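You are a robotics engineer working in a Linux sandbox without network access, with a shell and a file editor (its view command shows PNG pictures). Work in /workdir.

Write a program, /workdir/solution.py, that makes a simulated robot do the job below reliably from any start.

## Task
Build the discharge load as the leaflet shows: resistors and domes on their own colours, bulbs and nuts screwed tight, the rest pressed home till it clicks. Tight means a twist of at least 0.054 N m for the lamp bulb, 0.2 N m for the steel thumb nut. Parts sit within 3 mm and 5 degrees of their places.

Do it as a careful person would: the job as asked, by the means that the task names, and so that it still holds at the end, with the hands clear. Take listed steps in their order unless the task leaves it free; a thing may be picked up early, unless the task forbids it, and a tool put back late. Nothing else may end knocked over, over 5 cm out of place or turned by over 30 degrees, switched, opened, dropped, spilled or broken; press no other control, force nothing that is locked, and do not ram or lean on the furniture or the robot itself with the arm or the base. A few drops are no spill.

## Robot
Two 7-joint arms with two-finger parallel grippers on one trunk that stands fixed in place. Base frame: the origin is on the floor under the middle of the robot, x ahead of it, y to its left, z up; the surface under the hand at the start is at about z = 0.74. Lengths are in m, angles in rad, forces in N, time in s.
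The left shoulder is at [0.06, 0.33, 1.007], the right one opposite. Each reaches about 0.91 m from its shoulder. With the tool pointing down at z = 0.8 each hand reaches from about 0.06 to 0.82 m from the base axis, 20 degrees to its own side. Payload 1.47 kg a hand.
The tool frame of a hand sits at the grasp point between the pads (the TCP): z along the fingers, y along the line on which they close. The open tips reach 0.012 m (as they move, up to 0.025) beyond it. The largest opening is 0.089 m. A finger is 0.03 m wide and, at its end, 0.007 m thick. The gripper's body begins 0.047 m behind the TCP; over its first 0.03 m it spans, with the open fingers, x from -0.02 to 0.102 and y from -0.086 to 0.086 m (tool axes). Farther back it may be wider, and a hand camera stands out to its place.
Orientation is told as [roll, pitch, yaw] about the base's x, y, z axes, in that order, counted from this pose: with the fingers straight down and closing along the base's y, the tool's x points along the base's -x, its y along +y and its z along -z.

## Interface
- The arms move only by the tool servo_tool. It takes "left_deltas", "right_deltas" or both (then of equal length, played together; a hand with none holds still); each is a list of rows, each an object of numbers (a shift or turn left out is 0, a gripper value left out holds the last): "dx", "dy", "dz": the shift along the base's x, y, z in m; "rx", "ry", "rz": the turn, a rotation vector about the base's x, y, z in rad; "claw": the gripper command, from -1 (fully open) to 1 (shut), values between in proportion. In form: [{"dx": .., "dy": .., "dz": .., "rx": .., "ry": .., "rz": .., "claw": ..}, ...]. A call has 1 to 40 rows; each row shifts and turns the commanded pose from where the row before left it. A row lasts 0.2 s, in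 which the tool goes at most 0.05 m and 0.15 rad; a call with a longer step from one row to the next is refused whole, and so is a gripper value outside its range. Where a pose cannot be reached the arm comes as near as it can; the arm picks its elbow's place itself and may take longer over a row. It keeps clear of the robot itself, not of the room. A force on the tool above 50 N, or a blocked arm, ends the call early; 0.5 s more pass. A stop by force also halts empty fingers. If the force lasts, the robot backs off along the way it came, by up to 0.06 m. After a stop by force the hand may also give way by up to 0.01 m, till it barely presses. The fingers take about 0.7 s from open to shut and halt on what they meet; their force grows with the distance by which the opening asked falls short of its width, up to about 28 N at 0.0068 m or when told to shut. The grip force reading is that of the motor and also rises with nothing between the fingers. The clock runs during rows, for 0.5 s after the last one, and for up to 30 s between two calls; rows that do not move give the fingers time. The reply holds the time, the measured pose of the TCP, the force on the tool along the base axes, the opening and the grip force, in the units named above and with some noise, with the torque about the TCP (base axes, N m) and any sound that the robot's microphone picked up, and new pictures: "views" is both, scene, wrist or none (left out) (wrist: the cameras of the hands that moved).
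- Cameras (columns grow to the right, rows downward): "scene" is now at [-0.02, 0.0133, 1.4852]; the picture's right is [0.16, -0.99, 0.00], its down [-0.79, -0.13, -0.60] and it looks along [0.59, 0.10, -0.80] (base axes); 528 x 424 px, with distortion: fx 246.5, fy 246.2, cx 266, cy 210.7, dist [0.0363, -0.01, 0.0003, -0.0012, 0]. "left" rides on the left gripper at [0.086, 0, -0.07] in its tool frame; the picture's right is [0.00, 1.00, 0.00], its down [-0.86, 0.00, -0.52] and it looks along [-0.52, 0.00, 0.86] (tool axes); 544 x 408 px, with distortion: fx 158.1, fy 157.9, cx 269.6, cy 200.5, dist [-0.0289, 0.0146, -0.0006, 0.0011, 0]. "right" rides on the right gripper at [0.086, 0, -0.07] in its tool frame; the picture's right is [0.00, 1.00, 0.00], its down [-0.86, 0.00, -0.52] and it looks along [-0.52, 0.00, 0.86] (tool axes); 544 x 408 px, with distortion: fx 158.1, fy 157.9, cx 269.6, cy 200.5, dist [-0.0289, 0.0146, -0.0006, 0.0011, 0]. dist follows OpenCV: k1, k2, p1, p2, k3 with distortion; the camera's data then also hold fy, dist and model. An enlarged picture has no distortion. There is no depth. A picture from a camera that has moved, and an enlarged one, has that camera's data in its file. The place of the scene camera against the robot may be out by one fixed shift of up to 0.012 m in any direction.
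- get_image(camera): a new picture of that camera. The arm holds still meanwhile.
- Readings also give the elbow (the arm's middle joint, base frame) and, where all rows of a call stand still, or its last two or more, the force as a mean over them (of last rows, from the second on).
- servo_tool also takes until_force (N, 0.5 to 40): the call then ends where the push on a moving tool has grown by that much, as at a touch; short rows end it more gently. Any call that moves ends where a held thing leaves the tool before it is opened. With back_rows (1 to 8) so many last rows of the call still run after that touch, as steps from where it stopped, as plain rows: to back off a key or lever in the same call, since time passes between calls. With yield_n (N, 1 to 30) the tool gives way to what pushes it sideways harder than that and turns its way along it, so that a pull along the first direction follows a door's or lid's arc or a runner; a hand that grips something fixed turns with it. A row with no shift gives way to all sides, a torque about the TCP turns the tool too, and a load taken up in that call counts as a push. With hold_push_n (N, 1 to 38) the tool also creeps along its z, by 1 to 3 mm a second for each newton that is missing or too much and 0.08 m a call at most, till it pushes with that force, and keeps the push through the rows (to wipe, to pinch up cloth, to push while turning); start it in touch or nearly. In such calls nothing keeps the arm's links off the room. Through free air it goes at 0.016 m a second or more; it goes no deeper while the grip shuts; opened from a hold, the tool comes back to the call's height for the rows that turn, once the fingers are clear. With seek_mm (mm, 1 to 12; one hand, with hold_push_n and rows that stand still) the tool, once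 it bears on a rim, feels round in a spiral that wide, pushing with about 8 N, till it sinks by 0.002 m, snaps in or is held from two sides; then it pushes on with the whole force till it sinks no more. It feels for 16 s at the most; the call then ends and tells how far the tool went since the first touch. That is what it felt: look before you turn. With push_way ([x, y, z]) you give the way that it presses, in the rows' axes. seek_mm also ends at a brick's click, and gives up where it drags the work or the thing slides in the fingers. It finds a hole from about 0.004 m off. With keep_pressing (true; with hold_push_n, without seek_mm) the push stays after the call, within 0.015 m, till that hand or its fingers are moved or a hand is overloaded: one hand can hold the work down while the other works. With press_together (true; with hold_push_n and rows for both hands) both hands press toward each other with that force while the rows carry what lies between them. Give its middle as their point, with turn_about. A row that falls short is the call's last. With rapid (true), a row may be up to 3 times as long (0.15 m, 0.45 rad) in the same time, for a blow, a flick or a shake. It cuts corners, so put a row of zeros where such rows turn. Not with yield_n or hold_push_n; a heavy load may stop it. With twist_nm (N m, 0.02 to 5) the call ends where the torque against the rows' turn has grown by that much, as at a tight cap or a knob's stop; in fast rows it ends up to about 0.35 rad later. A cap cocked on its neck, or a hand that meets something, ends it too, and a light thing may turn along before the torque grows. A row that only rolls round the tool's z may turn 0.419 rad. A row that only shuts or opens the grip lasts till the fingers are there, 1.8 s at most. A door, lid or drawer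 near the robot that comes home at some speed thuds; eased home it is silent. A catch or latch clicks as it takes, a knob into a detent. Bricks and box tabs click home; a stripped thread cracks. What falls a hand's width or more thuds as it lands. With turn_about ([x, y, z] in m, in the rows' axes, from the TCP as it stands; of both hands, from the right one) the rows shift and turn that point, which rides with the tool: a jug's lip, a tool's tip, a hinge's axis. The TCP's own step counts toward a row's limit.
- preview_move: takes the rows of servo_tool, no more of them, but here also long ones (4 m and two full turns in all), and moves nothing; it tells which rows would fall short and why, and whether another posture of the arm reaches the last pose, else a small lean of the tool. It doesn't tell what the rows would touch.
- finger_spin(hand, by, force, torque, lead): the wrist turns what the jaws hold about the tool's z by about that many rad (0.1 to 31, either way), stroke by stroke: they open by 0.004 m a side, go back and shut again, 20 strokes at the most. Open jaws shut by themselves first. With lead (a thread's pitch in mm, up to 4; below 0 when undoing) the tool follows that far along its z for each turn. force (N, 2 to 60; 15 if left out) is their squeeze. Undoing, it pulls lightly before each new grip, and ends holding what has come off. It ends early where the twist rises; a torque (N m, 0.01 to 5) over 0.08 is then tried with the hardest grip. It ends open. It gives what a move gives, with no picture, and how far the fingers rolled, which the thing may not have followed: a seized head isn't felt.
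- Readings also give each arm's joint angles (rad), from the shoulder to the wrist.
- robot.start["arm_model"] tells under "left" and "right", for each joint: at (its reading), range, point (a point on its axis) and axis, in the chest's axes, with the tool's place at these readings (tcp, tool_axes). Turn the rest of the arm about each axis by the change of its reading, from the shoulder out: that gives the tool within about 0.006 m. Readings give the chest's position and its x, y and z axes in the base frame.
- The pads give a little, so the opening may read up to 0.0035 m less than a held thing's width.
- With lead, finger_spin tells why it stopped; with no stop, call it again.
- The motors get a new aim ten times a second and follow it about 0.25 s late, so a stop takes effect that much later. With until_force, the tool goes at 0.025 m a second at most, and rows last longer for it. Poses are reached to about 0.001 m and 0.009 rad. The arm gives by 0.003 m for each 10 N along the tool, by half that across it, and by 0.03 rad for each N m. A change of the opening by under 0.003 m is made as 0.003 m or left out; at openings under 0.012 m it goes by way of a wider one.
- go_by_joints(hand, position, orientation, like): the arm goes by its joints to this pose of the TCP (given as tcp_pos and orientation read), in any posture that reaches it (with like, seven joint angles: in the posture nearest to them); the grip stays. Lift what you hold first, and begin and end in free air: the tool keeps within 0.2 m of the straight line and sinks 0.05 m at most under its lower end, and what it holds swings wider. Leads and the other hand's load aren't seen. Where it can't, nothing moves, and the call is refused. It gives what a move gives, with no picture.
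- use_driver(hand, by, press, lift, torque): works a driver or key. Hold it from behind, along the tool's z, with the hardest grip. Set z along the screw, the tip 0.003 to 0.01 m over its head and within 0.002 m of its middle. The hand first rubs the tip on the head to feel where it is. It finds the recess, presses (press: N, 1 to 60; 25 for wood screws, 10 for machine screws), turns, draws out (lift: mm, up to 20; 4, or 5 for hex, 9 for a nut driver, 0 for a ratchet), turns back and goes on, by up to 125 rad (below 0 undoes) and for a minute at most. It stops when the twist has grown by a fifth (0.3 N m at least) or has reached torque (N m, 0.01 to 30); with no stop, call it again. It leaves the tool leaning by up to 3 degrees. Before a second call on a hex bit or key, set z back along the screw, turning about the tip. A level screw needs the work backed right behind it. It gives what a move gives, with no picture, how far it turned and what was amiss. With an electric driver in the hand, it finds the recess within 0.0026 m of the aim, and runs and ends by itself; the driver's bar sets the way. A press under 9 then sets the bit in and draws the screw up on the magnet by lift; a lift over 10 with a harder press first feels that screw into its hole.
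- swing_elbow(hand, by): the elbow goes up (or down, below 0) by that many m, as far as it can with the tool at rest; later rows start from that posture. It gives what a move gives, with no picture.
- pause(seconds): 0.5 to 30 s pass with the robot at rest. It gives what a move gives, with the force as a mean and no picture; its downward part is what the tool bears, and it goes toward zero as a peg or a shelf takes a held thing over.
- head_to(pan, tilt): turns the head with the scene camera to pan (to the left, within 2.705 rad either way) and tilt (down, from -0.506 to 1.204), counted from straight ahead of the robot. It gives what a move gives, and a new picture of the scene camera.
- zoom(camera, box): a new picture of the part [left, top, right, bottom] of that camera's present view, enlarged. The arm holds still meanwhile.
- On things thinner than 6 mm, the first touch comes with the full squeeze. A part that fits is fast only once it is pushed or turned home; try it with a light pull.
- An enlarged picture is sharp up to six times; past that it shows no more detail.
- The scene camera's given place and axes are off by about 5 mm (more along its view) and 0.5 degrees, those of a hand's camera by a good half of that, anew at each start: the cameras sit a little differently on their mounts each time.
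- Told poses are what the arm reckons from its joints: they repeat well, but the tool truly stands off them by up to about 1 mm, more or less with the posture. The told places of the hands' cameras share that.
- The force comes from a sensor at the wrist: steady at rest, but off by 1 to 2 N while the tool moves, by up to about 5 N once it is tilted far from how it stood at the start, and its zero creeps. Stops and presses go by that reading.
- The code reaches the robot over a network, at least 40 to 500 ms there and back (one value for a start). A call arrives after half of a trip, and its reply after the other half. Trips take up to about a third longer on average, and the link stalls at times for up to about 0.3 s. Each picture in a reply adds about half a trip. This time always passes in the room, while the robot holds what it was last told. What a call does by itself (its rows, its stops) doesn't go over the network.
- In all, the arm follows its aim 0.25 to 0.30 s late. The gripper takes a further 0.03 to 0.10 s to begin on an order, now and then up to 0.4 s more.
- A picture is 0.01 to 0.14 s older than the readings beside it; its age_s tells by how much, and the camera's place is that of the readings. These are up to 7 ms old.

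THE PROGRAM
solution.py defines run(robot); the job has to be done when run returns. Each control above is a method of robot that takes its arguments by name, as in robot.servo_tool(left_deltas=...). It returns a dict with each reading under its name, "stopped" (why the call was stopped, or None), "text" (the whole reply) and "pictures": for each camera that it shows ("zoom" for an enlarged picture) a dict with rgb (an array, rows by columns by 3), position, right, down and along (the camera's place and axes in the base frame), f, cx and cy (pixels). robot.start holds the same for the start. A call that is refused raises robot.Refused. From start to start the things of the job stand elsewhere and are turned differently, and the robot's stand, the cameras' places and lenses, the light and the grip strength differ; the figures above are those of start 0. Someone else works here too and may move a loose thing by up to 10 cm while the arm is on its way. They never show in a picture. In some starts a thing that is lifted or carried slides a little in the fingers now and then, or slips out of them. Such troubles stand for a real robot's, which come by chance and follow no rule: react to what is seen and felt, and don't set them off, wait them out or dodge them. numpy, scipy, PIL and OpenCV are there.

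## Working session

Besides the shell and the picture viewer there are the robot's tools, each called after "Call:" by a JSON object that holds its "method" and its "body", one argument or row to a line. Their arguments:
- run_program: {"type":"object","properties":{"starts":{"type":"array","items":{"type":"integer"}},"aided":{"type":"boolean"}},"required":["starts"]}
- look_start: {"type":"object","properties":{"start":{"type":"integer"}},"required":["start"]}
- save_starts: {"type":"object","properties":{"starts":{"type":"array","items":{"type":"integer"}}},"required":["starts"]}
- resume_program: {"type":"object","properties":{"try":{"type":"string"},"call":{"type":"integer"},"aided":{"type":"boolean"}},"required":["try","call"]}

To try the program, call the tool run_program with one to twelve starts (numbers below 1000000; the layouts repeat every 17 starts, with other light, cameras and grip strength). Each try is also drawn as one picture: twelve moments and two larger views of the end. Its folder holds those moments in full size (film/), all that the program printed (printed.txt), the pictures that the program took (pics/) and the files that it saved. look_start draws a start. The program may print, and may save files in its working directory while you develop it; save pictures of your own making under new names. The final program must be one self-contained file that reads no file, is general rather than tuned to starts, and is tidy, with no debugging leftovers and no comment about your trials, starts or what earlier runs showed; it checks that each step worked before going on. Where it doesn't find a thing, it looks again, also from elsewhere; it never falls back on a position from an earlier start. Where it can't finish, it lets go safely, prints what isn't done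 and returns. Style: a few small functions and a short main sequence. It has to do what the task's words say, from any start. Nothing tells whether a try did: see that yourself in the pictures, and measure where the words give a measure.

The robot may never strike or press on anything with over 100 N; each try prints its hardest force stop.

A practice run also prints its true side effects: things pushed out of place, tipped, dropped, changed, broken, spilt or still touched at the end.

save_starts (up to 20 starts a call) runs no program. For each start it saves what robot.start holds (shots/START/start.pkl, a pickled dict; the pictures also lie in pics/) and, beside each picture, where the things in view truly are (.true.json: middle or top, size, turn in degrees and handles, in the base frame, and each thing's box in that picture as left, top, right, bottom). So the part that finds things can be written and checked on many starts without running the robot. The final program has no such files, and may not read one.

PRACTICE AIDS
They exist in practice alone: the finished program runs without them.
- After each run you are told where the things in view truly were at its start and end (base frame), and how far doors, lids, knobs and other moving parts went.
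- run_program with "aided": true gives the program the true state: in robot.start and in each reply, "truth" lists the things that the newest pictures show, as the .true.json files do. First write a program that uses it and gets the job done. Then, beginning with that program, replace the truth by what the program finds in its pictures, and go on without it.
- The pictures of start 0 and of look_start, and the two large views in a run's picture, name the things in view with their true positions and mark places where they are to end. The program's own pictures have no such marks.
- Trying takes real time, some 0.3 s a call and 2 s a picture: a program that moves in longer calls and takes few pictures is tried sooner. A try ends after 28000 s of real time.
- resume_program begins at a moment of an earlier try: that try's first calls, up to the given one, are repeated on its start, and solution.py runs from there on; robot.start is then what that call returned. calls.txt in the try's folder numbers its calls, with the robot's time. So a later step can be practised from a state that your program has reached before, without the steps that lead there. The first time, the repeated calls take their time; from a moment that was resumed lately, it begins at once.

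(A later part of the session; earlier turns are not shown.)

```bash
cd /workdir && cat src/d_kit.py src/d_things.py
```

```text
# ---------------------------------------------------------------- the kit, in mm; each part stands as it is fitted

PAIR = (-1, 1)
CORNERS = list(itertools.product(PAIR, PAIR))


def cartridge(colour, radius, length, cap):
    body = rod(colour, radius - 0.3, (1 - length / 2, length / 2 - 1))
    caps = [rod("steel", radius, (s * (length / 2 - cap), s * length / 2)) for s in PAIR]
    return Shape([along_y(solid) for solid in (body, *caps)])


def dome(colour):
    return Shape([lathe(colour, [(18.4, -29), (17.9, 26.6), (14.5, 29)]), rod("shade", 16.2, flat(-29))])


def clips(colour, at, span, gap, stop, heights):
    """The two clips and end stops that hold a cartridge."""
    foot, floor, top, stop_top = heights
    x, y = at
    return [*[box(colour, (1.4, 8), (foot, top), (x + s * (gap / 2 + 0.7), y + t * span / 2)) for s, t in CORNERS],
            *[box(colour, (gap, 8), (foot, floor), (x, y + s * span / 2)) for s in PAIR],
            *[box(colour, (8, 1.4), (foot, stop_top), (x, y + s * stop)) for s in PAIR]]


def relay_socket(colour, heights, x, y):
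    return [box(colour, (32, 34), heights, (x, y)), *[box(None, (2, 24), flat(heights[1]), (x + s * 8, y)) for s in PAIR]]


def plug_socket(colour, heights, x, y):
    return [box(colour, (16, 38), heights, (x, y), 3),
            *[rod(None, 2.25, flat(heights[1]), (x, y + s * 9.5), 12) for s in PAIR]]


def lamp_socket(colour, at):
    return [rod(colour, 20, (22, 28), at), rod("white", 15, (28, 36.4), at), rod("white", 10.9, (36.4, 43.2), at),
            rod(None, 7.3, flat(43.2), at)]


BOARD = Shape([
    box("grey", (149, 369), (0, 22)),
    *[box("steel", (22, 23), (0, 3), (s * 85.5, t * 150)) for s, t in CORNERS],
    *[rod("steel", 4.5, (3, 5.5), (s * 86, t * 150), 12) for s, t in CORNERS],
    *[box(colour, (19, 12), (6, 16), (84, y)) for colour, y in (("red", 40), ("black", 10))],
    *[box(colour, (22, 52), flat(22), (x, 85.1)) for colour, x in (("green", 34), ("brown", 0), ("blue", -34))],
    *[solid for x in (34, 0, -34) for solid in clips("brass", (x, 85.1), 88, 21, 52.2, (22, 29.8, 41, 38.7))],
    *[rod("steel", 7, (22, 67), (0, y), 6) for y in (13, 157.2)],
    *[rod("steel", 3, (67, 86), (0, y), 12) for y in (13, 157.2)],
    *lamp_socket("red", (44, -42)), *lamp_socket("green", (44, -98)), *relay_socket("white", (22, 35), 44, -156),
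    *plug_socket("black", (22, 39.2), -12, -150), *plug_socket("black", (22, 39.2), -50, -150),
    box("black", (51, 60), (22, 29), (-34, -62)),
    *[solid for x in (-19, -49) for solid in clips("brass", (x, -62), 39, 17, 27.6, (29, 33, 42, 36.5))],
], step=2.5)
PLINTH = Shape([box("grey", (147, 367), (0, 21))], step=20)
SMALL_RACK = Shape([
    box("wood", (124, 124), (0, 7.6)),
    *[solid for x in (-42, 0, 42) for solid in clips("wood", (x, 0), 92, 19.5, 52.2, (7.6, 12, 22, 22))],
], step=2.5)
LARGE_RACK = Shape([
    box("wood", (136, 210), (0, 7.6)),
    *[solid for x in (-25, 25) for solid in clips("wood", (x, 68.5), 42, 15.6, 28.3, (7.6, 12, 20, 19))],
    *[solid for x in (-31, 31) for solid in (rod("wood", 12, (7.6, 20.5), (x, 0)), rod(None, 7.3, flat(20.5), (x, 0)))],
    *relay_socket("wood", (7.6, 20.5), 44, -68.3),
    *plug_socket("wood", (7.6, 24.5), -6, -68.3), *plug_socket("wood", (7.6, 24.5), -48, -68.3),
], step=2.5)
STAND = Shape([box("wood", (72, 110), (0, 5)), *[box("wood", (72, 7.5), (5, 16), (0, s * 46)) for s in PAIR],
               *[box("wood", (18, 7.5), (16, 22), (s * 27, t * 46)) for s, t in CORNERS]], step=2.5)
LEAFLET = Shape([("white", np.array([(x, s * 215, z) for x, z in ((-29, -50), (123, 214), (136, -50)) for s in PAIR]))],
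                step=6)
FUSE = cartridge("white", 7.05, 50.6, 9.7)
BULB = Shape([lathe("white", [(6.7, -7.5), (11, 1), (11, 17.5), (9.9, 22), (7, 25), (2.5, 26.4)]),
              lathe("steel", [(2.5, -25), (6.6, -22.3), (6.6, -7.5)])], step=1.2)
PLUG = Shape([bevelled("yellow", (13, 32), (-4, 20), 1.1),
              *[rod("steel", 1.9, (-19.8, -4), (0, s * 9.5), 12) for s in PAIR]], step=1.2)
RELAY = Shape([bevelled("black", (28, 28), (-8.5, 20.5), 0.7), box("steel", (4, 22), flat(20.5)),
               *[box("brass", (0.8, 4.6), (-20.4, -8.5), (s * 8, t * 8)) for s, t in CORNERS]], step=1.2)
NUT = Shape([rod("steel", 12.3, (-2.5, 6.5)), rod("steel", 6, (-6.5, -2.5)),
             *[rod("shade", 3.2, flat(s * 6.5), sides=12) for s in PAIR]], step=1.2)
COVER = Shape([box("sky", (57.2, 66.1), (-16, 16)), box(None, (52.2, 61.2), flat(-16))], step=2)
FAN = Shape([box("black", (60, 60), (-12.5, 12.5), corner=3), rod("white", 9.6, flat(5))], step=2, relief=8)
GUARD = Shape([lathe("white", [(29.5, -2), (29.5, 7), (28.5, 8)]), rod(None, 27, (-8, -2)),
               *[rod("grey", radius, flat(8)) for radius in (25, 21.1, 18.9, 16.1, 13.9, 11.1, 8.9)],
               rod("white", 6, flat(8))])
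BRIDGE = Shape([
    box("orange", (68, 68), (-5.5, -1.2)), *[box("orange", (30, 50), (-5.5, -1.2), (0, s * 59)) for s in PAIR],
    rod(None, 26, flat(-1.2)), *[rod(None, 3.7, flat(-1.2), (0, s * 72), 12) for s in PAIR],
    *[box("orange", size, (-1.2, 5.3), (s * x, t * y)) for s, t in CORNERS
      for size, x, y in (((3.4, 11), 32.3, 24.6), ((11, 3.4), 24.6, 32.3))],
], step=2)


# ---------------------------------------------------------------- the things on the table

UPRIGHT, UPSIDE_DOWN, ON_STAND = np.eye(4), turn(Y * np.pi), shift(z=0.016)
ON_FACE, ON_SIDE, TIPPING = turn(Y * np.pi / 2), turn(X * np.pi / 2), turn(Y * np.pi / 3)
ROUND = 24


class Thing:
    """A thing with its pose (None while it is lost). It looks the same `fold` times in a turn about its axis."""

    def __init__(self, name, shape, fold=1, ways=(UPRIGHT,), axis=Z):
        self.name, self.shape, self.fold, self.ways, self.axis = name, shape, fold, ways, axis
        self.pose, self.fixed, self.score, self.false_leads = None, False, 0.0, []

    def trust(self, pose):
        """What a sighting in this place is worth, after the close looks there that did not bear one out."""
        return 0.6 ** sum(np.linalg.norm((pose - lead)[:2, 3]) < 0.025 for lead in self.false_leads)

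    def resting(self, way):
        return shift(z=TABLE - np.min(self.shape.corners @ way[2, :3])) @ way

    def rests(self, step=10):
        """The different poses in which it may lie on the table, over the origin."""
        for way in self.ways:
            period = 180 if self.axis is Y else 360 / self.fold if abs(way[2, 2]) > 0.9 else 360
            yield from (swung(self.resting(way), yaw * DEG) for yaw in np.arange(0, period, step))

    def tumbles(self):
        """The thing turned every way about the origin."""
        for tilt in np.arange(0, 91 if self.axis is Y else 181, 22.5) * DEG:
            yaws = np.linspace(0, 360, int(1 + (36 if self.fold == ROUND else 18) * np.sin(tilt)), endpoint=False)
            for yaw, roll in itertools.product(yaws, np.arange(0, 360 / self.fold, 22.5)):
                yield (turn(Z * yaw * DEG) @ turn(Y * tilt) @ turn(Z * roll * DEG)
                       @ turn(np.cross(self.axis, Z) * np.pi / 2))

    def levelled(self, pose):
        """The nearest pose in which it lies flat on the table."""
        up = pose[2, :3]
        if self.fold == ROUND:
            level = self.axis * np.sign(up @ self.axis) if abs(up @ self.axis) > 0.7 else up * (1 - self.axis)
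        else:
            level = up * (np.abs(up) == np.abs(up).max())
        way = shift(*-pose[:3, 3]) @ pose @ turn(unit(np.cross(level, up)) * angle(level, up))
        return shift(*pose[:2, 3]) @ self.resting(way)

    def lookalikes(self, pose):
        """This pose, and the one that only a close look tells from it."""
        return pose, pose @ (turn(Z * np.pi / 2) if self.shape is RELAY else UPSIDE_DOWN)

    def alike(self, pose):
        """All the poses that cannot be told from this one; a round thing on its side gets one with a level axis."""
        if self.fold == ROUND and abs(pose[2, :3] @ self.axis) < 0.8:
            up, side = pose[2, :3], np.cross(self.axis, X)
            pose = pose @ turn(self.axis * np.arctan2(up @ side, up @ X))
        poses = [pose @ turn(self.axis * 2 * np.pi * k / self.fold) for k in range(self.fold)]
        return poses + [pose @ turn(Z * np.pi) for pose in poses if self.axis is Y]


class Part(Thing):
    """A thing to be fitted: its seat on the board, how far over the seat it enters (mm), and where it can be pinched.

    It is either screwed in, or pressed home with the finger tips `spread` mm apart. When it lies upside down, it is
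    turned over by setting it down in the `halfway` pose.
    """

    def __init__(self, name, seat, entry, pinches, *looks, thread=None, spread=0, halfway=ON_FACE):
        super().__init__(name, *looks)
        self.seat, self.entry = shift(*np.multiply(seat, MM)), entry * MM
        self.pinches, self.thread, self.spread, self.halfway = pinches, thread, spread * MM, halfway
        self.moves = self.misses = 0
        self.found, self.placed, self.clicked = None, False, False


GAP = 3 * MM
Pinch = collections.namedtuple("Pinch", "frame width patch gap")
Thread = collections.namedtuple("Thread", "pitch tight")


def pinch(axis, width, size, at=(0, 0, 0)):
    """Jaws closing along an axis of a part, on two patches of this size around this place (mm)."""
    frame = shift(*np.multiply(at, MM)) @ turn(np.cross(Y, axis) * np.pi / 2)
    patch = [(u * size[0], 0, v * size[1]) for u in np.linspace(-0.5, 0.5, 15) for v in np.linspace(-0.5, 0.5, 15)]
    return Pinch(frame, width * MM, np.unique(patch, axis=0) * MM, GAP)


def endwise(width, size):
    return [pinch(Z, width, size), pinch(-Z, width, size)]


def leaflet_steps():
    """The parts, grouped into the leaflet's steps."""
    resistors = [Part(f"{colour} resistor", (x, 85.1, 39), 11, [pinch(X, 18, (96, 0))],
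                      cartridge(colour, 8.9, 100, 12.9), ROUND, [UPRIGHT], Y)
                 for colour, x in (("green", 34), ("brown", 0), ("blue", -34))]
    bulbs = [Part("bulb", (44, y, 54), 15,
                  [pinch(Y, 22, (0, 17), 9.5 * Z), pinch(Y, 13.5, (0, 12), -16 * Z), *endwise(52, (3, 3))],
                  BULB, ROUND, [ON_FACE], thread=Thread(2.8, 0.054)) for y in (-42, -98)]
    fuses = [Part("fuse", (x, -62, 40.2), 11, [pinch(X, 14.1, (48, 0)), pinch(Y, 51, (9, 9))], FUSE, ROUND, [UPRIGHT], Y)
             for x in (-19, -49)]
    relay = Part("relay", (44, -156, 43.5), 12, [pinch(axis, 28, (26, 27), 6 * Z) for axis in (X, Y)] + endwise(41, (2, 2)),
                 RELAY, 2, [ON_FACE, ON_SIDE], spread=13)
    plugs = [Part("link plug", (x, -150, 43.2), 16.5,
                  [pinch(Y, 32, (11, 22), 8 * Z), pinch(X, 12.6, (30, 22), 8 * Z), *endwise(40, (3, 3))],
                  PLUG, 2, [ON_FACE], spread=14) for x in (-12, -50)]
    domes = [Part(f"{colour} dome", (44, y, 57), 52, [pinch(Y, 36.8, (0, 50)), *endwise(58, (3, 3))],
                  dome(colour), ROUND, [UPRIGHT, ON_FACE], spread=18) for colour, y in (("red", -42), ("green", -98))]
    cover = Part("fuse cover", (-34, -62, 38.3), 26, [pinch(X, 57.5, (62, 30)), pinch(Y, 67, (54, 30))],
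                 COVER, 2, spread=38)
    bridge = Part("fan bridge", (0, 85.1, 73.2), 19,
                  [pinch(X, 68, (60, 4), -3.4 * Z), *[pinch(X, 30, (40, 4), (0, s * 59, -3.4)) for s in PAIR],
                   *[pinch(Y, 68, (12, 9), (s * 26, 0, 0)) for s in PAIR]],
                  BRIDGE, 2, [UPRIGHT, ON_STAND], spread=50, halfway=TIPPING)
    nuts = [Part("thumb nut", (0, y, 78.3), 15, [pinch(Y, 24.6, (0, 9), 2 * Z)], NUT, ROUND, thread=Thread(1.0, 0.2))
            for y in (13, 157.2)]
    fan = Part("fan", (0, 85.1, 84.5), 7, [pinch(Y, 60, (52, 24))], FAN, 4, spread=47)
    guard = Part("fan guard", (0, 85.1, 99.3), 5, [pinch(Y, 59, (0, 9), 3 * Z)], GUARD, ROUND, spread=41, halfway=TIPPING)
    return [resistors, bulbs + fuses, [relay, *plugs], [*domes, cover], [bridge], nuts, [fan], [guard]]
```

```bash
cd /workdir && cat src/e_view.py src/f_find.py src/g_terrain.py src/h_hand.py
```

```text
# ---------------------------------------------------------------- pictures and edge fitting

MAT = np.float32([129, 150, 117])


def is_mat(rgb):
    red, green, blue = np.moveaxis(np.float32(rgb), -1, 0)
    return (green > 1.06 * red) & (green < 1.4 * red) & (green > 1.05 * blue) & (green > 40)


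class View:
    """An undistorted picture with the pose of its camera."""

    def __init__(self, rgb, pose, focal, centre):
        self.rgb = cv2.GaussianBlur(np.float32(rgb), (0, 0), 0.8)
        self.pose, self.focal, self.centre = pose, focal, np.array(centre)
        self.size = np.array(self.rgb.shape[1::-1])
        red, green, blue = np.moveaxis(self.rgb * MAT[1] / MAT, 2, 0)
        self.tones = np.dstack([(red + green + blue) / 6, 1.5 * (red - green), blue - green])
        self.open = np.ones(self.rgb.shape[:2], np.uint8)
        self.screens = []

    @property
    def eye(self):
        return self.pose[:3, 3]

    def project(self, points):
        local = (points - self.eye) @ self.pose[:3, :3]
        return self.centre + self.focal * local[..., :2] / np.maximum(local[..., 2:], 1e-3)

    def on_level(self, pixels, height):
        """The points at this height that show at the pixels."""
        rays = (np.asarray(pixels) - self.centre) / self.focal @ self.pose[:3, :2].T + self.pose[:3, 2]
        return self.eye + rays * (height - self.eye[2]) / np.minimum(rays[..., 2:], -1e-3)

    def covered(self, corners, border):
        """The pixels that a convex solid covers, with a border of this width."""
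        polygon = cv2.convexHull(np.int32(self.project(corners)))
        inside = cv2.fillConvexPoly(np.zeros_like(self.open), polygon, 1)
        return cv2.polylines(inside, [polygon], True, 1, border).view(bool)

    def blank(self, corners, border):
        self.open[self.covered(corners, border)] = 0

    def holds(self, points):
        """Which points lie in the open part of the picture."""
        pixels = self.project(points)
        inside = np.all((pixels > 3) & (pixels < self.size - 4), axis=1)
        inside[inside] = self.open[tuple(np.int64(pixels[inside]).T[::-1])]
        return inside

    def frames(self, shape, pose):
        return self.holds(apply(pose, thinned(shape.faces[:, :3], 200))).mean() > 0.7

    def shows(self, points, own=None):
        """Which points lie in the picture and behind none of its screens (shapes with their poses)."""
        shown = self.holds(points)
        for shape, pose in self.screens:
            if shape is not own and shown.any():
                back = inverse(pose)
                shown[shown] = ~shape.hides(apply(back, points[shown]), apply(back, self.eye))
        return shown

    def outline(self, shape, pose, most=3000):
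        """The visible edge points in the shape's own frame, with the edges' normals in the picture."""
        edges = shape.outline(apply(inverse(pose), self.eye), most)
        edges = edges[self.shows(apply(pose, edges[:, :3]), shape)]
        way = self.project(apply(pose, edges[:, :3] + edges[:, 3:6] * 1e-4)) - self.project(apply(pose, edges[:, :3]))
        return edges[:, :3], unit(way)[:, ::-1] * (1, -1)

    def find_edges(self, pixels, normals, reach):
        """How far along each normal the nearest clear edge is, and how clear it is (0 to 1)."""
        steps = np.arange(-np.ceil(reach) - 2, np.ceil(reach) + 3)
        line = pixels[:, None] + steps[:, None] * normals[:, None]
        aside = normals[:, None, ::-1] * (1, -1)
        before, tones, after = (sample(self.tones, line + k * aside) for k in (-1.5, 0, 1.5))
        tones = (before + tones + after) / 3
        across = np.linalg.norm(tones[:, 2:] - tones[:, :-2], axis=2) / 2
        lengthwise = np.linalg.norm(after - before, axis=2)[:, 2:-2] / 3
        low, middle, high = across[:, :-2], across[:, 1:-1], across[:, 2:]
        contrast = np.maximum(middle - 1.5 * lengthwise, 0) / (0.6 + 0.02 * tones[:, 2:-2, 0])
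        clear = (middle >= low) * (middle > high) * contrast ** 2 / (1 + contrast ** 2)
        best = np.arange(len(pixels)), np.argmax(clear * contrast ** 0.3 / (1 + (steps[2:-2] / reach) ** 2), axis=1)
        between = (high - low)[best] / np.maximum(2 * (2 * middle - low - high)[best], 1e-6)
        return steps[2:-2][best[1]] + np.clip(between, -0.5, 0.5), clear[best]


def camera_pose(picture):
    pose = shift(*picture["position"])
    pose[:3, :3] = Rotation.from_matrix(np.transpose([picture[axis] for axis in ("right", "down", "along")])).as_matrix()
    return pose


def view_of(picture, pose):
    """The picture as a view, with its colours scaled so that the mat always looks the same."""
    rgb = picture["rgb"]
    mat = rgb[::4, ::4][is_mat(rgb[::4, ::4])]
    gain = MAT / np.percentile(mat, 70, axis=0) if len(mat) > 400 else 1
    return View(rgb * gain, pose, picture["f"], (picture["cx"], picture["cy"]))


def lens_of(picture):
    return picture["f"], np.array([picture["cx"], picture["cy"]]), np.array(picture["rgb"].shape[1::-1])


def enlarged(robot, camera, lens, aim, correction):
    """A new, enlarged view. The aim gives its middle (right, down) and half its height, all at unit distance."""
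    focal, centre, size = lens
    half = size / 2 * np.clip(2 * aim[2] * focal / size[1], 1 / 6, 0.9)
    middle = np.clip(centre + np.multiply(focal, aim[:2]), half + 1, size - half - 1)
    picture = robot.zoom(camera=camera, box=np.r_[middle - half, middle + half].tolist())["pictures"]["zoom"]
    return view_of(picture, camera_pose(picture) @ correction)


def sample(image, pixels):
    pixels = np.float32(pixels)
    return cv2.remap(image, pixels[..., 0], pixels[..., 1], cv2.INTER_LINEAR, borderMode=cv2.BORDER_REPLICATE)


def nudge(values):
    """The small motion given by three shifts and three turns."""
    return shift(*values[:3]) @ turn(values[3:6])


def fit_edges(sightings, spread, reaches=(4, 3, 2, 1.2, 0.8, 0.6)):
    """Find the values that lay outlines on the edges in the pictures.

    sightings(values) lists (view, shape, pose); spread is how far from zero each value may be; reaches is how far
    edges are sought in each round, in mm. Returns the values and the share of each outline that lies on an edge.
    """
    spread = np.asarray(spread, float)
    values = np.zeros(len(spread))
    for reach in reaches:
        varied = [sightings((values + 1e-3 * step) * spread) for step in np.eye(len(spread))]
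        slopes, gaps, weights, shares = [np.zeros((0, len(spread)))], [[]], [[]], []
        for k, (view, shape, pose) in enumerate(sightings(values * spread)):
            points, normals = view.outline(shape, pose)
            if len(points) < 8:
                shares.append(0.0)
                continue
            pixels = view.project(apply(pose, points))
            scale = view.focal * MM / np.linalg.norm(apply(pose, points.mean(0)) - view.eye)
            width = max(reach * scale, 2.0)
            gap, clear = view.find_edges(pixels, normals, width)
            moves = np.array([view.project(apply(other[k][2], points)) - pixels for other in varied])
            slopes.append(np.sum(moves * normals, 2).T * 1e3 / width)
            gaps.append(gap / width)
            weights.append(clear)
            shares.append(np.mean(clear * np.exp(-(gap / max(0.6 * scale, 1.2)) ** 2)))
        slopes, gaps, weights = np.concatenate(slopes), np.concatenate(gaps), np.concatenate(weights)
        change = np.zeros(len(spread))
        for tolerance in (0.8, 0.5, 0.35, 0.35):
            trust = weights / (1 + ((gaps - slopes @ change) / tolerance) ** 2) ** 2
            change = np.linalg.solve(slopes.T * trust @ slopes + np.eye(len(spread)), slopes.T @ (trust * gaps) - values)
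        values = values + change
    return values * spread, np.array(shares)


def fit_pose(views, shape, pose, spread, reaches):
    """The pose nearby that fits the views best, and the share of its outlines that lies on edges."""
    values, shares = fit_edges(lambda values: [(view, shape, nudged(pose, values)) for view in views], spread, reaches)
    return nudged(pose, values), shares.prod() ** (1 / len(views))


# ---------------------------------------------------------------- finding things by colour and outline

# For each colour: how it looks beside the mat, and the spread of log(red / green) and of log(blue / green).
PALETTE = {
    "mat": (MAT, 0.05, 0.08), "grey": ((170, 163, 145), 0.05, 0.06), "white": ((205, 194, 170), 0.05, 0.07),
    "steel": ((125, 122, 100), 0.09, 0.1), "black": ((20, 20, 16), 0.12, 0.12), "shade": ((45, 40, 33), 0.6, 0.4),
    "red": ((164, 23, 11), 0.4, 0.2), "green": ((40, 112, 44), 0.3, 0.25), "brown": ((122, 66, 37), 0.17, 0.15),
    "blue": ((56, 84, 136), 0.17, 0.15), "sky": ((80, 125, 165), 0.1, 0.09), "yellow": ((205, 168, 18), 0.07, 0.45),
    "orange": ((223, 110, 22), 0.09, 0.25), "wood": ((170, 120, 65), 0.08, 0.15), "brass": ((160, 115, 30), 0.1, 0.35),
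}
DIRECTIONS = 8


def overhead(views, low, high, pixel):
    """The pictures of one camera joined into one that looks straight down at a part of the table."""
    eye = views[0].eye
    xs, ys = np.meshgrid(np.arange(high[0], low[0], -pixel), np.arange(high[1], low[1], -pixel), indexing="ij")
    ground = np.dstack([xs, ys, np.full(xs.shape, TABLE)])
    total, weights = MAT * 1e-6, 1e-6
    for view in views:
        pixels = view.project(ground)
        weight = np.clip(np.minimum(pixels, view.size - 1 - pixels).min(2), 0, 30) * sample(view.open, pixels)
        total, weights = total + weight[..., None] * sample(view.rgb, pixels), weights + weight[..., None]
    joined = View(total / weights, shift(*eye) @ turn(Z * np.pi / 2) @ DOWN, (eye[2] - TABLE) / pixel,
                  (high - eye[:2])[::-1] / pixel)
    joined.open = np.uint8(weights[..., 0] > 1)
    return joined


def colour_features(rgb):
    red, green, blue = np.log(np.moveaxis(np.float32(rgb), -1, 0) + 8)
    return red - green, blue - green, np.maximum(np.maximum(red, green), blue)


def directions(normals):
    return np.int64(np.round(np.arctan2(normals[:, 1], normals[:, 0]) / np.pi * DIRECTIONS)) % DIRECTIONS


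class Survey:
    """A view from above, sorted into edges and colours, in which things are rated and sought."""

    def __init__(self, view):
        self.view, self.pixel = view, (view.eye[2] - TABLE) / view.focal
        right, down = (cv2.Sobel(view.tones, cv2.CV_32F, k, 1 - k, scale=1 / 8) for k in (1, 0))
        slopes = np.float32([np.linalg.norm(right * np.cos(a) + down * np.sin(a), axis=2)
                             for a in np.float32(np.arange(DIRECTIONS) * np.pi / DIRECTIONS)])
        contrast = np.maximum(slopes - 1.5 * np.roll(slopes, DIRECTIONS // 2, 0), 0) / (0.6 + 0.02 * view.tones[..., 0])
        self.edges = np.array([cv2.dilate(c ** 2 / (1 + c ** 2), np.ones((3, 3))) for c in contrast])
        features, self.likeness = colour_features(view.rgb), {}
        for name, (rgb, red_spread, blue_spread) in PALETTE.items():
            red, blue, light = (seen - known for seen, known in zip(features, colour_features(rgb)))
            light = light / np.where((light < 0) | (name in ("steel", "black")), np.float32(0.6), np.float32(0.3))
            self.likeness[name] = (1 + ((red / red_spread) ** 2 + (blue / blue_spread) ** 2 + light ** 2) / 8) ** -4
        self.explained = self.likeness["mat"] + 0.04

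    def wipe(self, shape, pose):
        """Discount the edges that this thing accounts for."""
        points, normals = self.view.outline(shape, pose)
        for (column, row), way in zip(np.int64(self.view.project(apply(pose, points)) + 0.5), directions(normals)):
            self.edges[(way + np.arange(-1, 2)) % DIRECTIONS, row - 3:row + 4, column - 3:column + 4] *= 0.6

    def explain(self, shape, pose, weight=6):
        """Discount the colours that this thing accounts for."""
        for colour, hull in zip(shape.colours, shape.hulls):
            if colour:
                inside = self.view.covered(apply(pose, hull.points), 5)
                self.explained[inside] += weight * self.likeness[colour][inside]

    def rate(self, shape, pose, reach=0.0, stride=1):
        """The best match (0 to 1) of the shape within reach of the pose, and the pose that gives it."""
        view = self.view
        pixel = (pose[:3, 3] - view.eye) @ view.pose[:3, 2] / view.focal
        points, normals = view.outline(shape, pose, 200)
        faces = shape.surface(apply(inverse(pose), view.eye), 200)
        faces = faces[view.shows(apply(pose, faces[:, :3]), shape)]
        if min(len(points), len(faces)) < 12:
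            return 0.0, pose
        steps = np.arange(-(count := int(reach / pixel / stride)), count + 1) * stride
        moves = np.add.outer(steps * view.size[0], steps).reshape(-1, 1)

        def places(rows):
            return moves + np.int64(np.round(view.project(apply(pose, rows[:, :3])))) @ (1, view.size[0])

        edges = self.edges.take(places(points) + directions(normals) * self.explained.size, mode="clip").mean(1)
        colours, total, weights = np.array(shape.colours)[faces[:, -1].astype(int)], 0, 1e-6
        for colour in set(colours) - {None}:
            pixels = places(faces[colours == colour])
            likeness, weight = self.likeness[colour].take(pixels, mode="clip"), pixels.shape[1] ** 0.7
            total += weight * np.mean(likeness / (likeness + self.explained.take(pixels, mode="clip")), axis=1)
            weights += weight
        area = cv2.contourArea(cv2.convexHull(np.float32(view.project(apply(pose, points))))) * pixel ** 2
        scores = total / weights * (0.1 + 0.9 * edges ** 2) * min(1, area / (0.8 * shape.mean_section))
        down, right = divmod(scores.argmax(), len(steps))
        return scores.max(), shift(*view.pose[:3, :2] @ steps[[right, down]] * pixel) @ pose

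    def seeds(self, colour, size, count):
        """The pixels around which most of this colour is not yet accounted for."""
        evidence = self.likeness[colour] / (self.likeness[colour] + self.explained) * self.view.open
        width = max(3, int(size / self.pixel / 3))
        density = cv2.blur(cv2.blur(evidence[::3, ::3] ** 2, (width, width)), (width // 2 + 1, width // 2 + 1))
        for _ in range(count):
            _, peak, _, place = cv2.minMaxLoc(density)
            if peak > 0.12:
                cv2.circle(density, place, width, 0, -1)
                yield 3 * np.array(place)

    def settle(self, shape, pose):
        """The best match close to a rough pose, and the pose that gives it."""
        reach = 5 * MM + 0.06 * shape.radius
        pose = max((self.rate(shape, swung(pose, k * DEG), reach, 2) for k in (0, -2, 2, -4, 4, -6, 6)), key=first)[1]
        tilt = 0.002 / shape.radius
        fitted = fit_pose([self.view], shape, pose, (4 * MM, 4 * MM, 0, tilt, tilt, 6 * DEG), (4, 3, 2, 1))[0]
        return max(self.rate(shape, pose, MM), self.rate(shape, fitted), key=first)

    def seek(self, thing, ground, anyhow=False):
        """The best matches of the thing, each with its pose: on the ground at rest, or else turned any way."""
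        shape, view, found = thing.shape, self.view, []
        for pixel in self.seeds(shape.colour, shape.girth, 6):
            sight = view.on_level(pixel, TABLE + np.arange(110, 0, -4)[:, None] * MM)
            places = sight[list({np.argmax(ground.clearance(sight, margin) < shape.thickness / 2 + 4 * MM)
                                 for margin in (0, 12 * anyhow)})]
            if anyhow:
                poses = [shift(*place) @ way for place in places for way in thing.tumbles()]
            else:
                lift = ground.under(places[0], 0) - TABLE
                poses = [shift(*view.on_level(pixel, rest[2, 3] + lift)[:2], lift) @ rest for rest in thing.rests()]
            rough = [self.rate(shape, pose, 0.5 * shape.radius + 3 * MM, 2 + int(shape.radius / self.pixel / 50))
                     for pose in poses]
            found += [self.settle(shape, pose) for score, pose in sorted(rough, key=first)[-6 if anyhow else -2:]
                      if score > 0.08]
        return found


# ---------------------------------------------------------------- what stands in the way

class Terrain:
    """The heights of the things on the table, on a grid of 1 mm."""

    LOW, CELLS = np.array([-0.1, -0.85]), np.array([1250, 1750])

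    def __init__(self, things, solids=None):
        self.heights, self.widened = np.full(self.CELLS, TABLE, np.float32), {}
        for thing in (thing for thing in things if thing.pose is not None):
            for hull in thing.shape.hulls[:solids]:
                self.add(apply(thing.pose, hull.points), np.unique(hull.equations.round(7), axis=0) @ inverse(thing.pose))

    def cells(self, points):
        return np.clip(np.int64((points[..., :2] - self.LOW) / MM + 0.5), 0, self.CELLS - 1)

    def add(self, corners, planes):
        area = tuple(map(slice, self.cells(corners.min(0)), self.cells(corners.max(0)) + 1))
        inside = 0.5 * MM - (np.moveaxis(np.mgrid[area], 0, 2) * MM + self.LOW) @ planes[:, :2].T - planes[:, 3]
        upward = planes[:, 2] > -1e-6
        top = (inside[..., upward] / (planes[upward, 2] + 2e-6)).min(2)
        bottom = (inside[..., ~upward] / planes[~upward, 2]).max(2)
        self.heights[area] = np.maximum(self.heights[area], np.where(top > bottom, top, 0))

    def under(self, points, margin):
        """The greatest height within this many mm of each point."""
        if margin not in self.widened:
            brush = cv2.getStructuringElement(cv2.MORPH_ELLIPSE if margin < 9 else cv2.MORPH_RECT, [2 * margin + 1] * 2)
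            self.widened[margin] = cv2.dilate(self.heights, brush)
        return self.widened[margin].take(self.cells(points) @ (self.CELLS[1], 1))

    def clearance(self, points, margin):
        return points[..., 2] - self.under(points, margin)


# ---------------------------------------------------------------- one arm with its hand and camera

class Trouble(Exception):
    """A step did not go as it should."""


# Balls that cover the arm: the link that each rides on, and its place from the shoulder with all joints at zero.
LINKS = [2, 2, 2, 3, 3, 4, 4, 5, 5]
BALLS = np.array([(0, 0, 170), (52, 60, 293), (52, -60, 293), (-15, 0, 376), (-25, 0, 466), (-25, 0, 556), (-25, 0, 636),
                  (-101, 0, 626), (-101, 0, 686)]) * MM


class Hand:
    def __init__(self, robot, name):
        self.robot, self.name = robot, name
        self.aim, self.correction = np.eye(4), np.eye(4)
        self.load = self.hold = None
        self.held_width, self.clicked = 0.0, False
        self.set_lift(0.0)
        self.note(robot.start)
        picture = robot.get_image(camera=name)["pictures"][name]
        self.lens, self.mount = lens_of(picture), inverse(self.pose) @ camera_pose(picture)

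    def set_lift(self, lift):
        """Allow for the hand standing this much higher than its arm tells."""
        self.lift = Z * lift
        self.arm = Arm(self.robot.start["arm_model"][self.name], self.robot.start["chest position"] + self.lift)

    def note(self, reply):
        position, orientation, self.posture, self.force, self.torque, self.width = (
            np.array(reply[f"{self.name}_{key}"], float)
            for key in ("tcp_pos", "orientation", "joint angles", "ft_force", "torque", "width"))
        self.pose = shift(*position + self.lift) @ turn(Rotation.from_euler("xyz", orientation).as_rotvec()) @ DOWN
        self.clicked = "snap" in reply.get("heard", "") or self.clicked and "pop" not in reply.get("heard", "")
        if apart(self.aim, self.pose, 0.1) > 3 * MM:
            self.aim = self.pose
        if self.load and self.width < self.held_width - 4 * MM:
            self.load = None
            raise Trouble("it slipped from the fingers")
        return reply

    def rest(self):
        return self.note(self.robot.pause(seconds=0.5))

    def play(self, rows, **options):
        return self.note(self.robot.servo_tool(**{f"{self.name}_deltas": rows}, **options))

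    def glide(self, *goals, step=0.005, **options):
        """Go straight from pose to pose."""
        legs = [np.r_[(b - a)[:3, 3], turn_between(a, b)] for a, b in zip([self.aim, *goals], goals)]
        counts = np.array([max(np.linalg.norm(leg[:3]) / step, np.linalg.norm(leg[3:]) / 0.1) for leg in legs])
        counts = np.int64(counts * min(1, (40 - len(legs)) / (counts.sum() + 1e-6))) + 1
        self.aim = goals[-1]
        return self.play([dict(zip(("dx", "dy", "dz", "rx", "ry", "rz"), (leg / count).tolist()))
                          for leg, count in zip(legs, counts) for _ in range(count)], **options)

    def grip(self, width):
        return self.play([{"claw": float(np.clip(1 - 2 * width / WIDEST, -1, 1))}])

    def swing(self, posture, stride=0.9):
        """Go to a posture by the joints, in stretches short enough to keep to the straight way between them."""
        count = int(np.abs(posture - self.posture)[:6].max() / stride) + 1
        for stop in np.linspace(self.posture, posture, count + 1)[1:]:
            pose = self.arm.frames([stop])[0, 6] @ self.arm.tool
            try:
                reply = self.robot.go_by_joints(
                    hand=self.name, position=(pose[:3, 3] - self.lift).tolist(), like=stop.tolist(),
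                    orientation=Rotation.from_matrix((pose @ DOWN)[:3, :3]).as_euler("xyz").tolist())
                self.aim = pose
                if self.note(reply)["stopped"]:
                    raise Trouble(reply["stopped"])
            except self.robot.Refused:
                if stride < 0.2:
                    raise
                self.swing(stop, stride / 3)

    def balls(self, frames):
        links = frames[:, LINKS, :3]
        return np.einsum("pbij,bj->pbi", links[..., :3], BALLS + self.arm.shoulder) + links[..., 3]

    def skin(self):
        """Points on the hand and on its load, in the tool's frame."""
        points = thinned(hand_shape(round(self.width / MM)).edges[:, :3], 400)
        return np.vstack([points, apply(self.hold, thinned(self.load.shape.edges[:, :3], 150))]) if self.load else points

    def look(self, point, radius):
        """An enlarged view of a point's surroundings, with the hand itself blanked out."""
        self.rest()
        x, y, depth = apply(inverse(self.pose @ self.mount @ self.correction), point)
        view = enlarged(self.robot, self.name, self.lens, np.array([x, y, radius]) / max(depth, 0.02), self.correction)
        view.pose = shift(*self.lift) @ view.pose
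        for _, corners in hand_solids(self.width)[:9]:
            view.blank(apply(self.pose, corners * MM), 1 + int(view.focal * 0.012))
        return view
```

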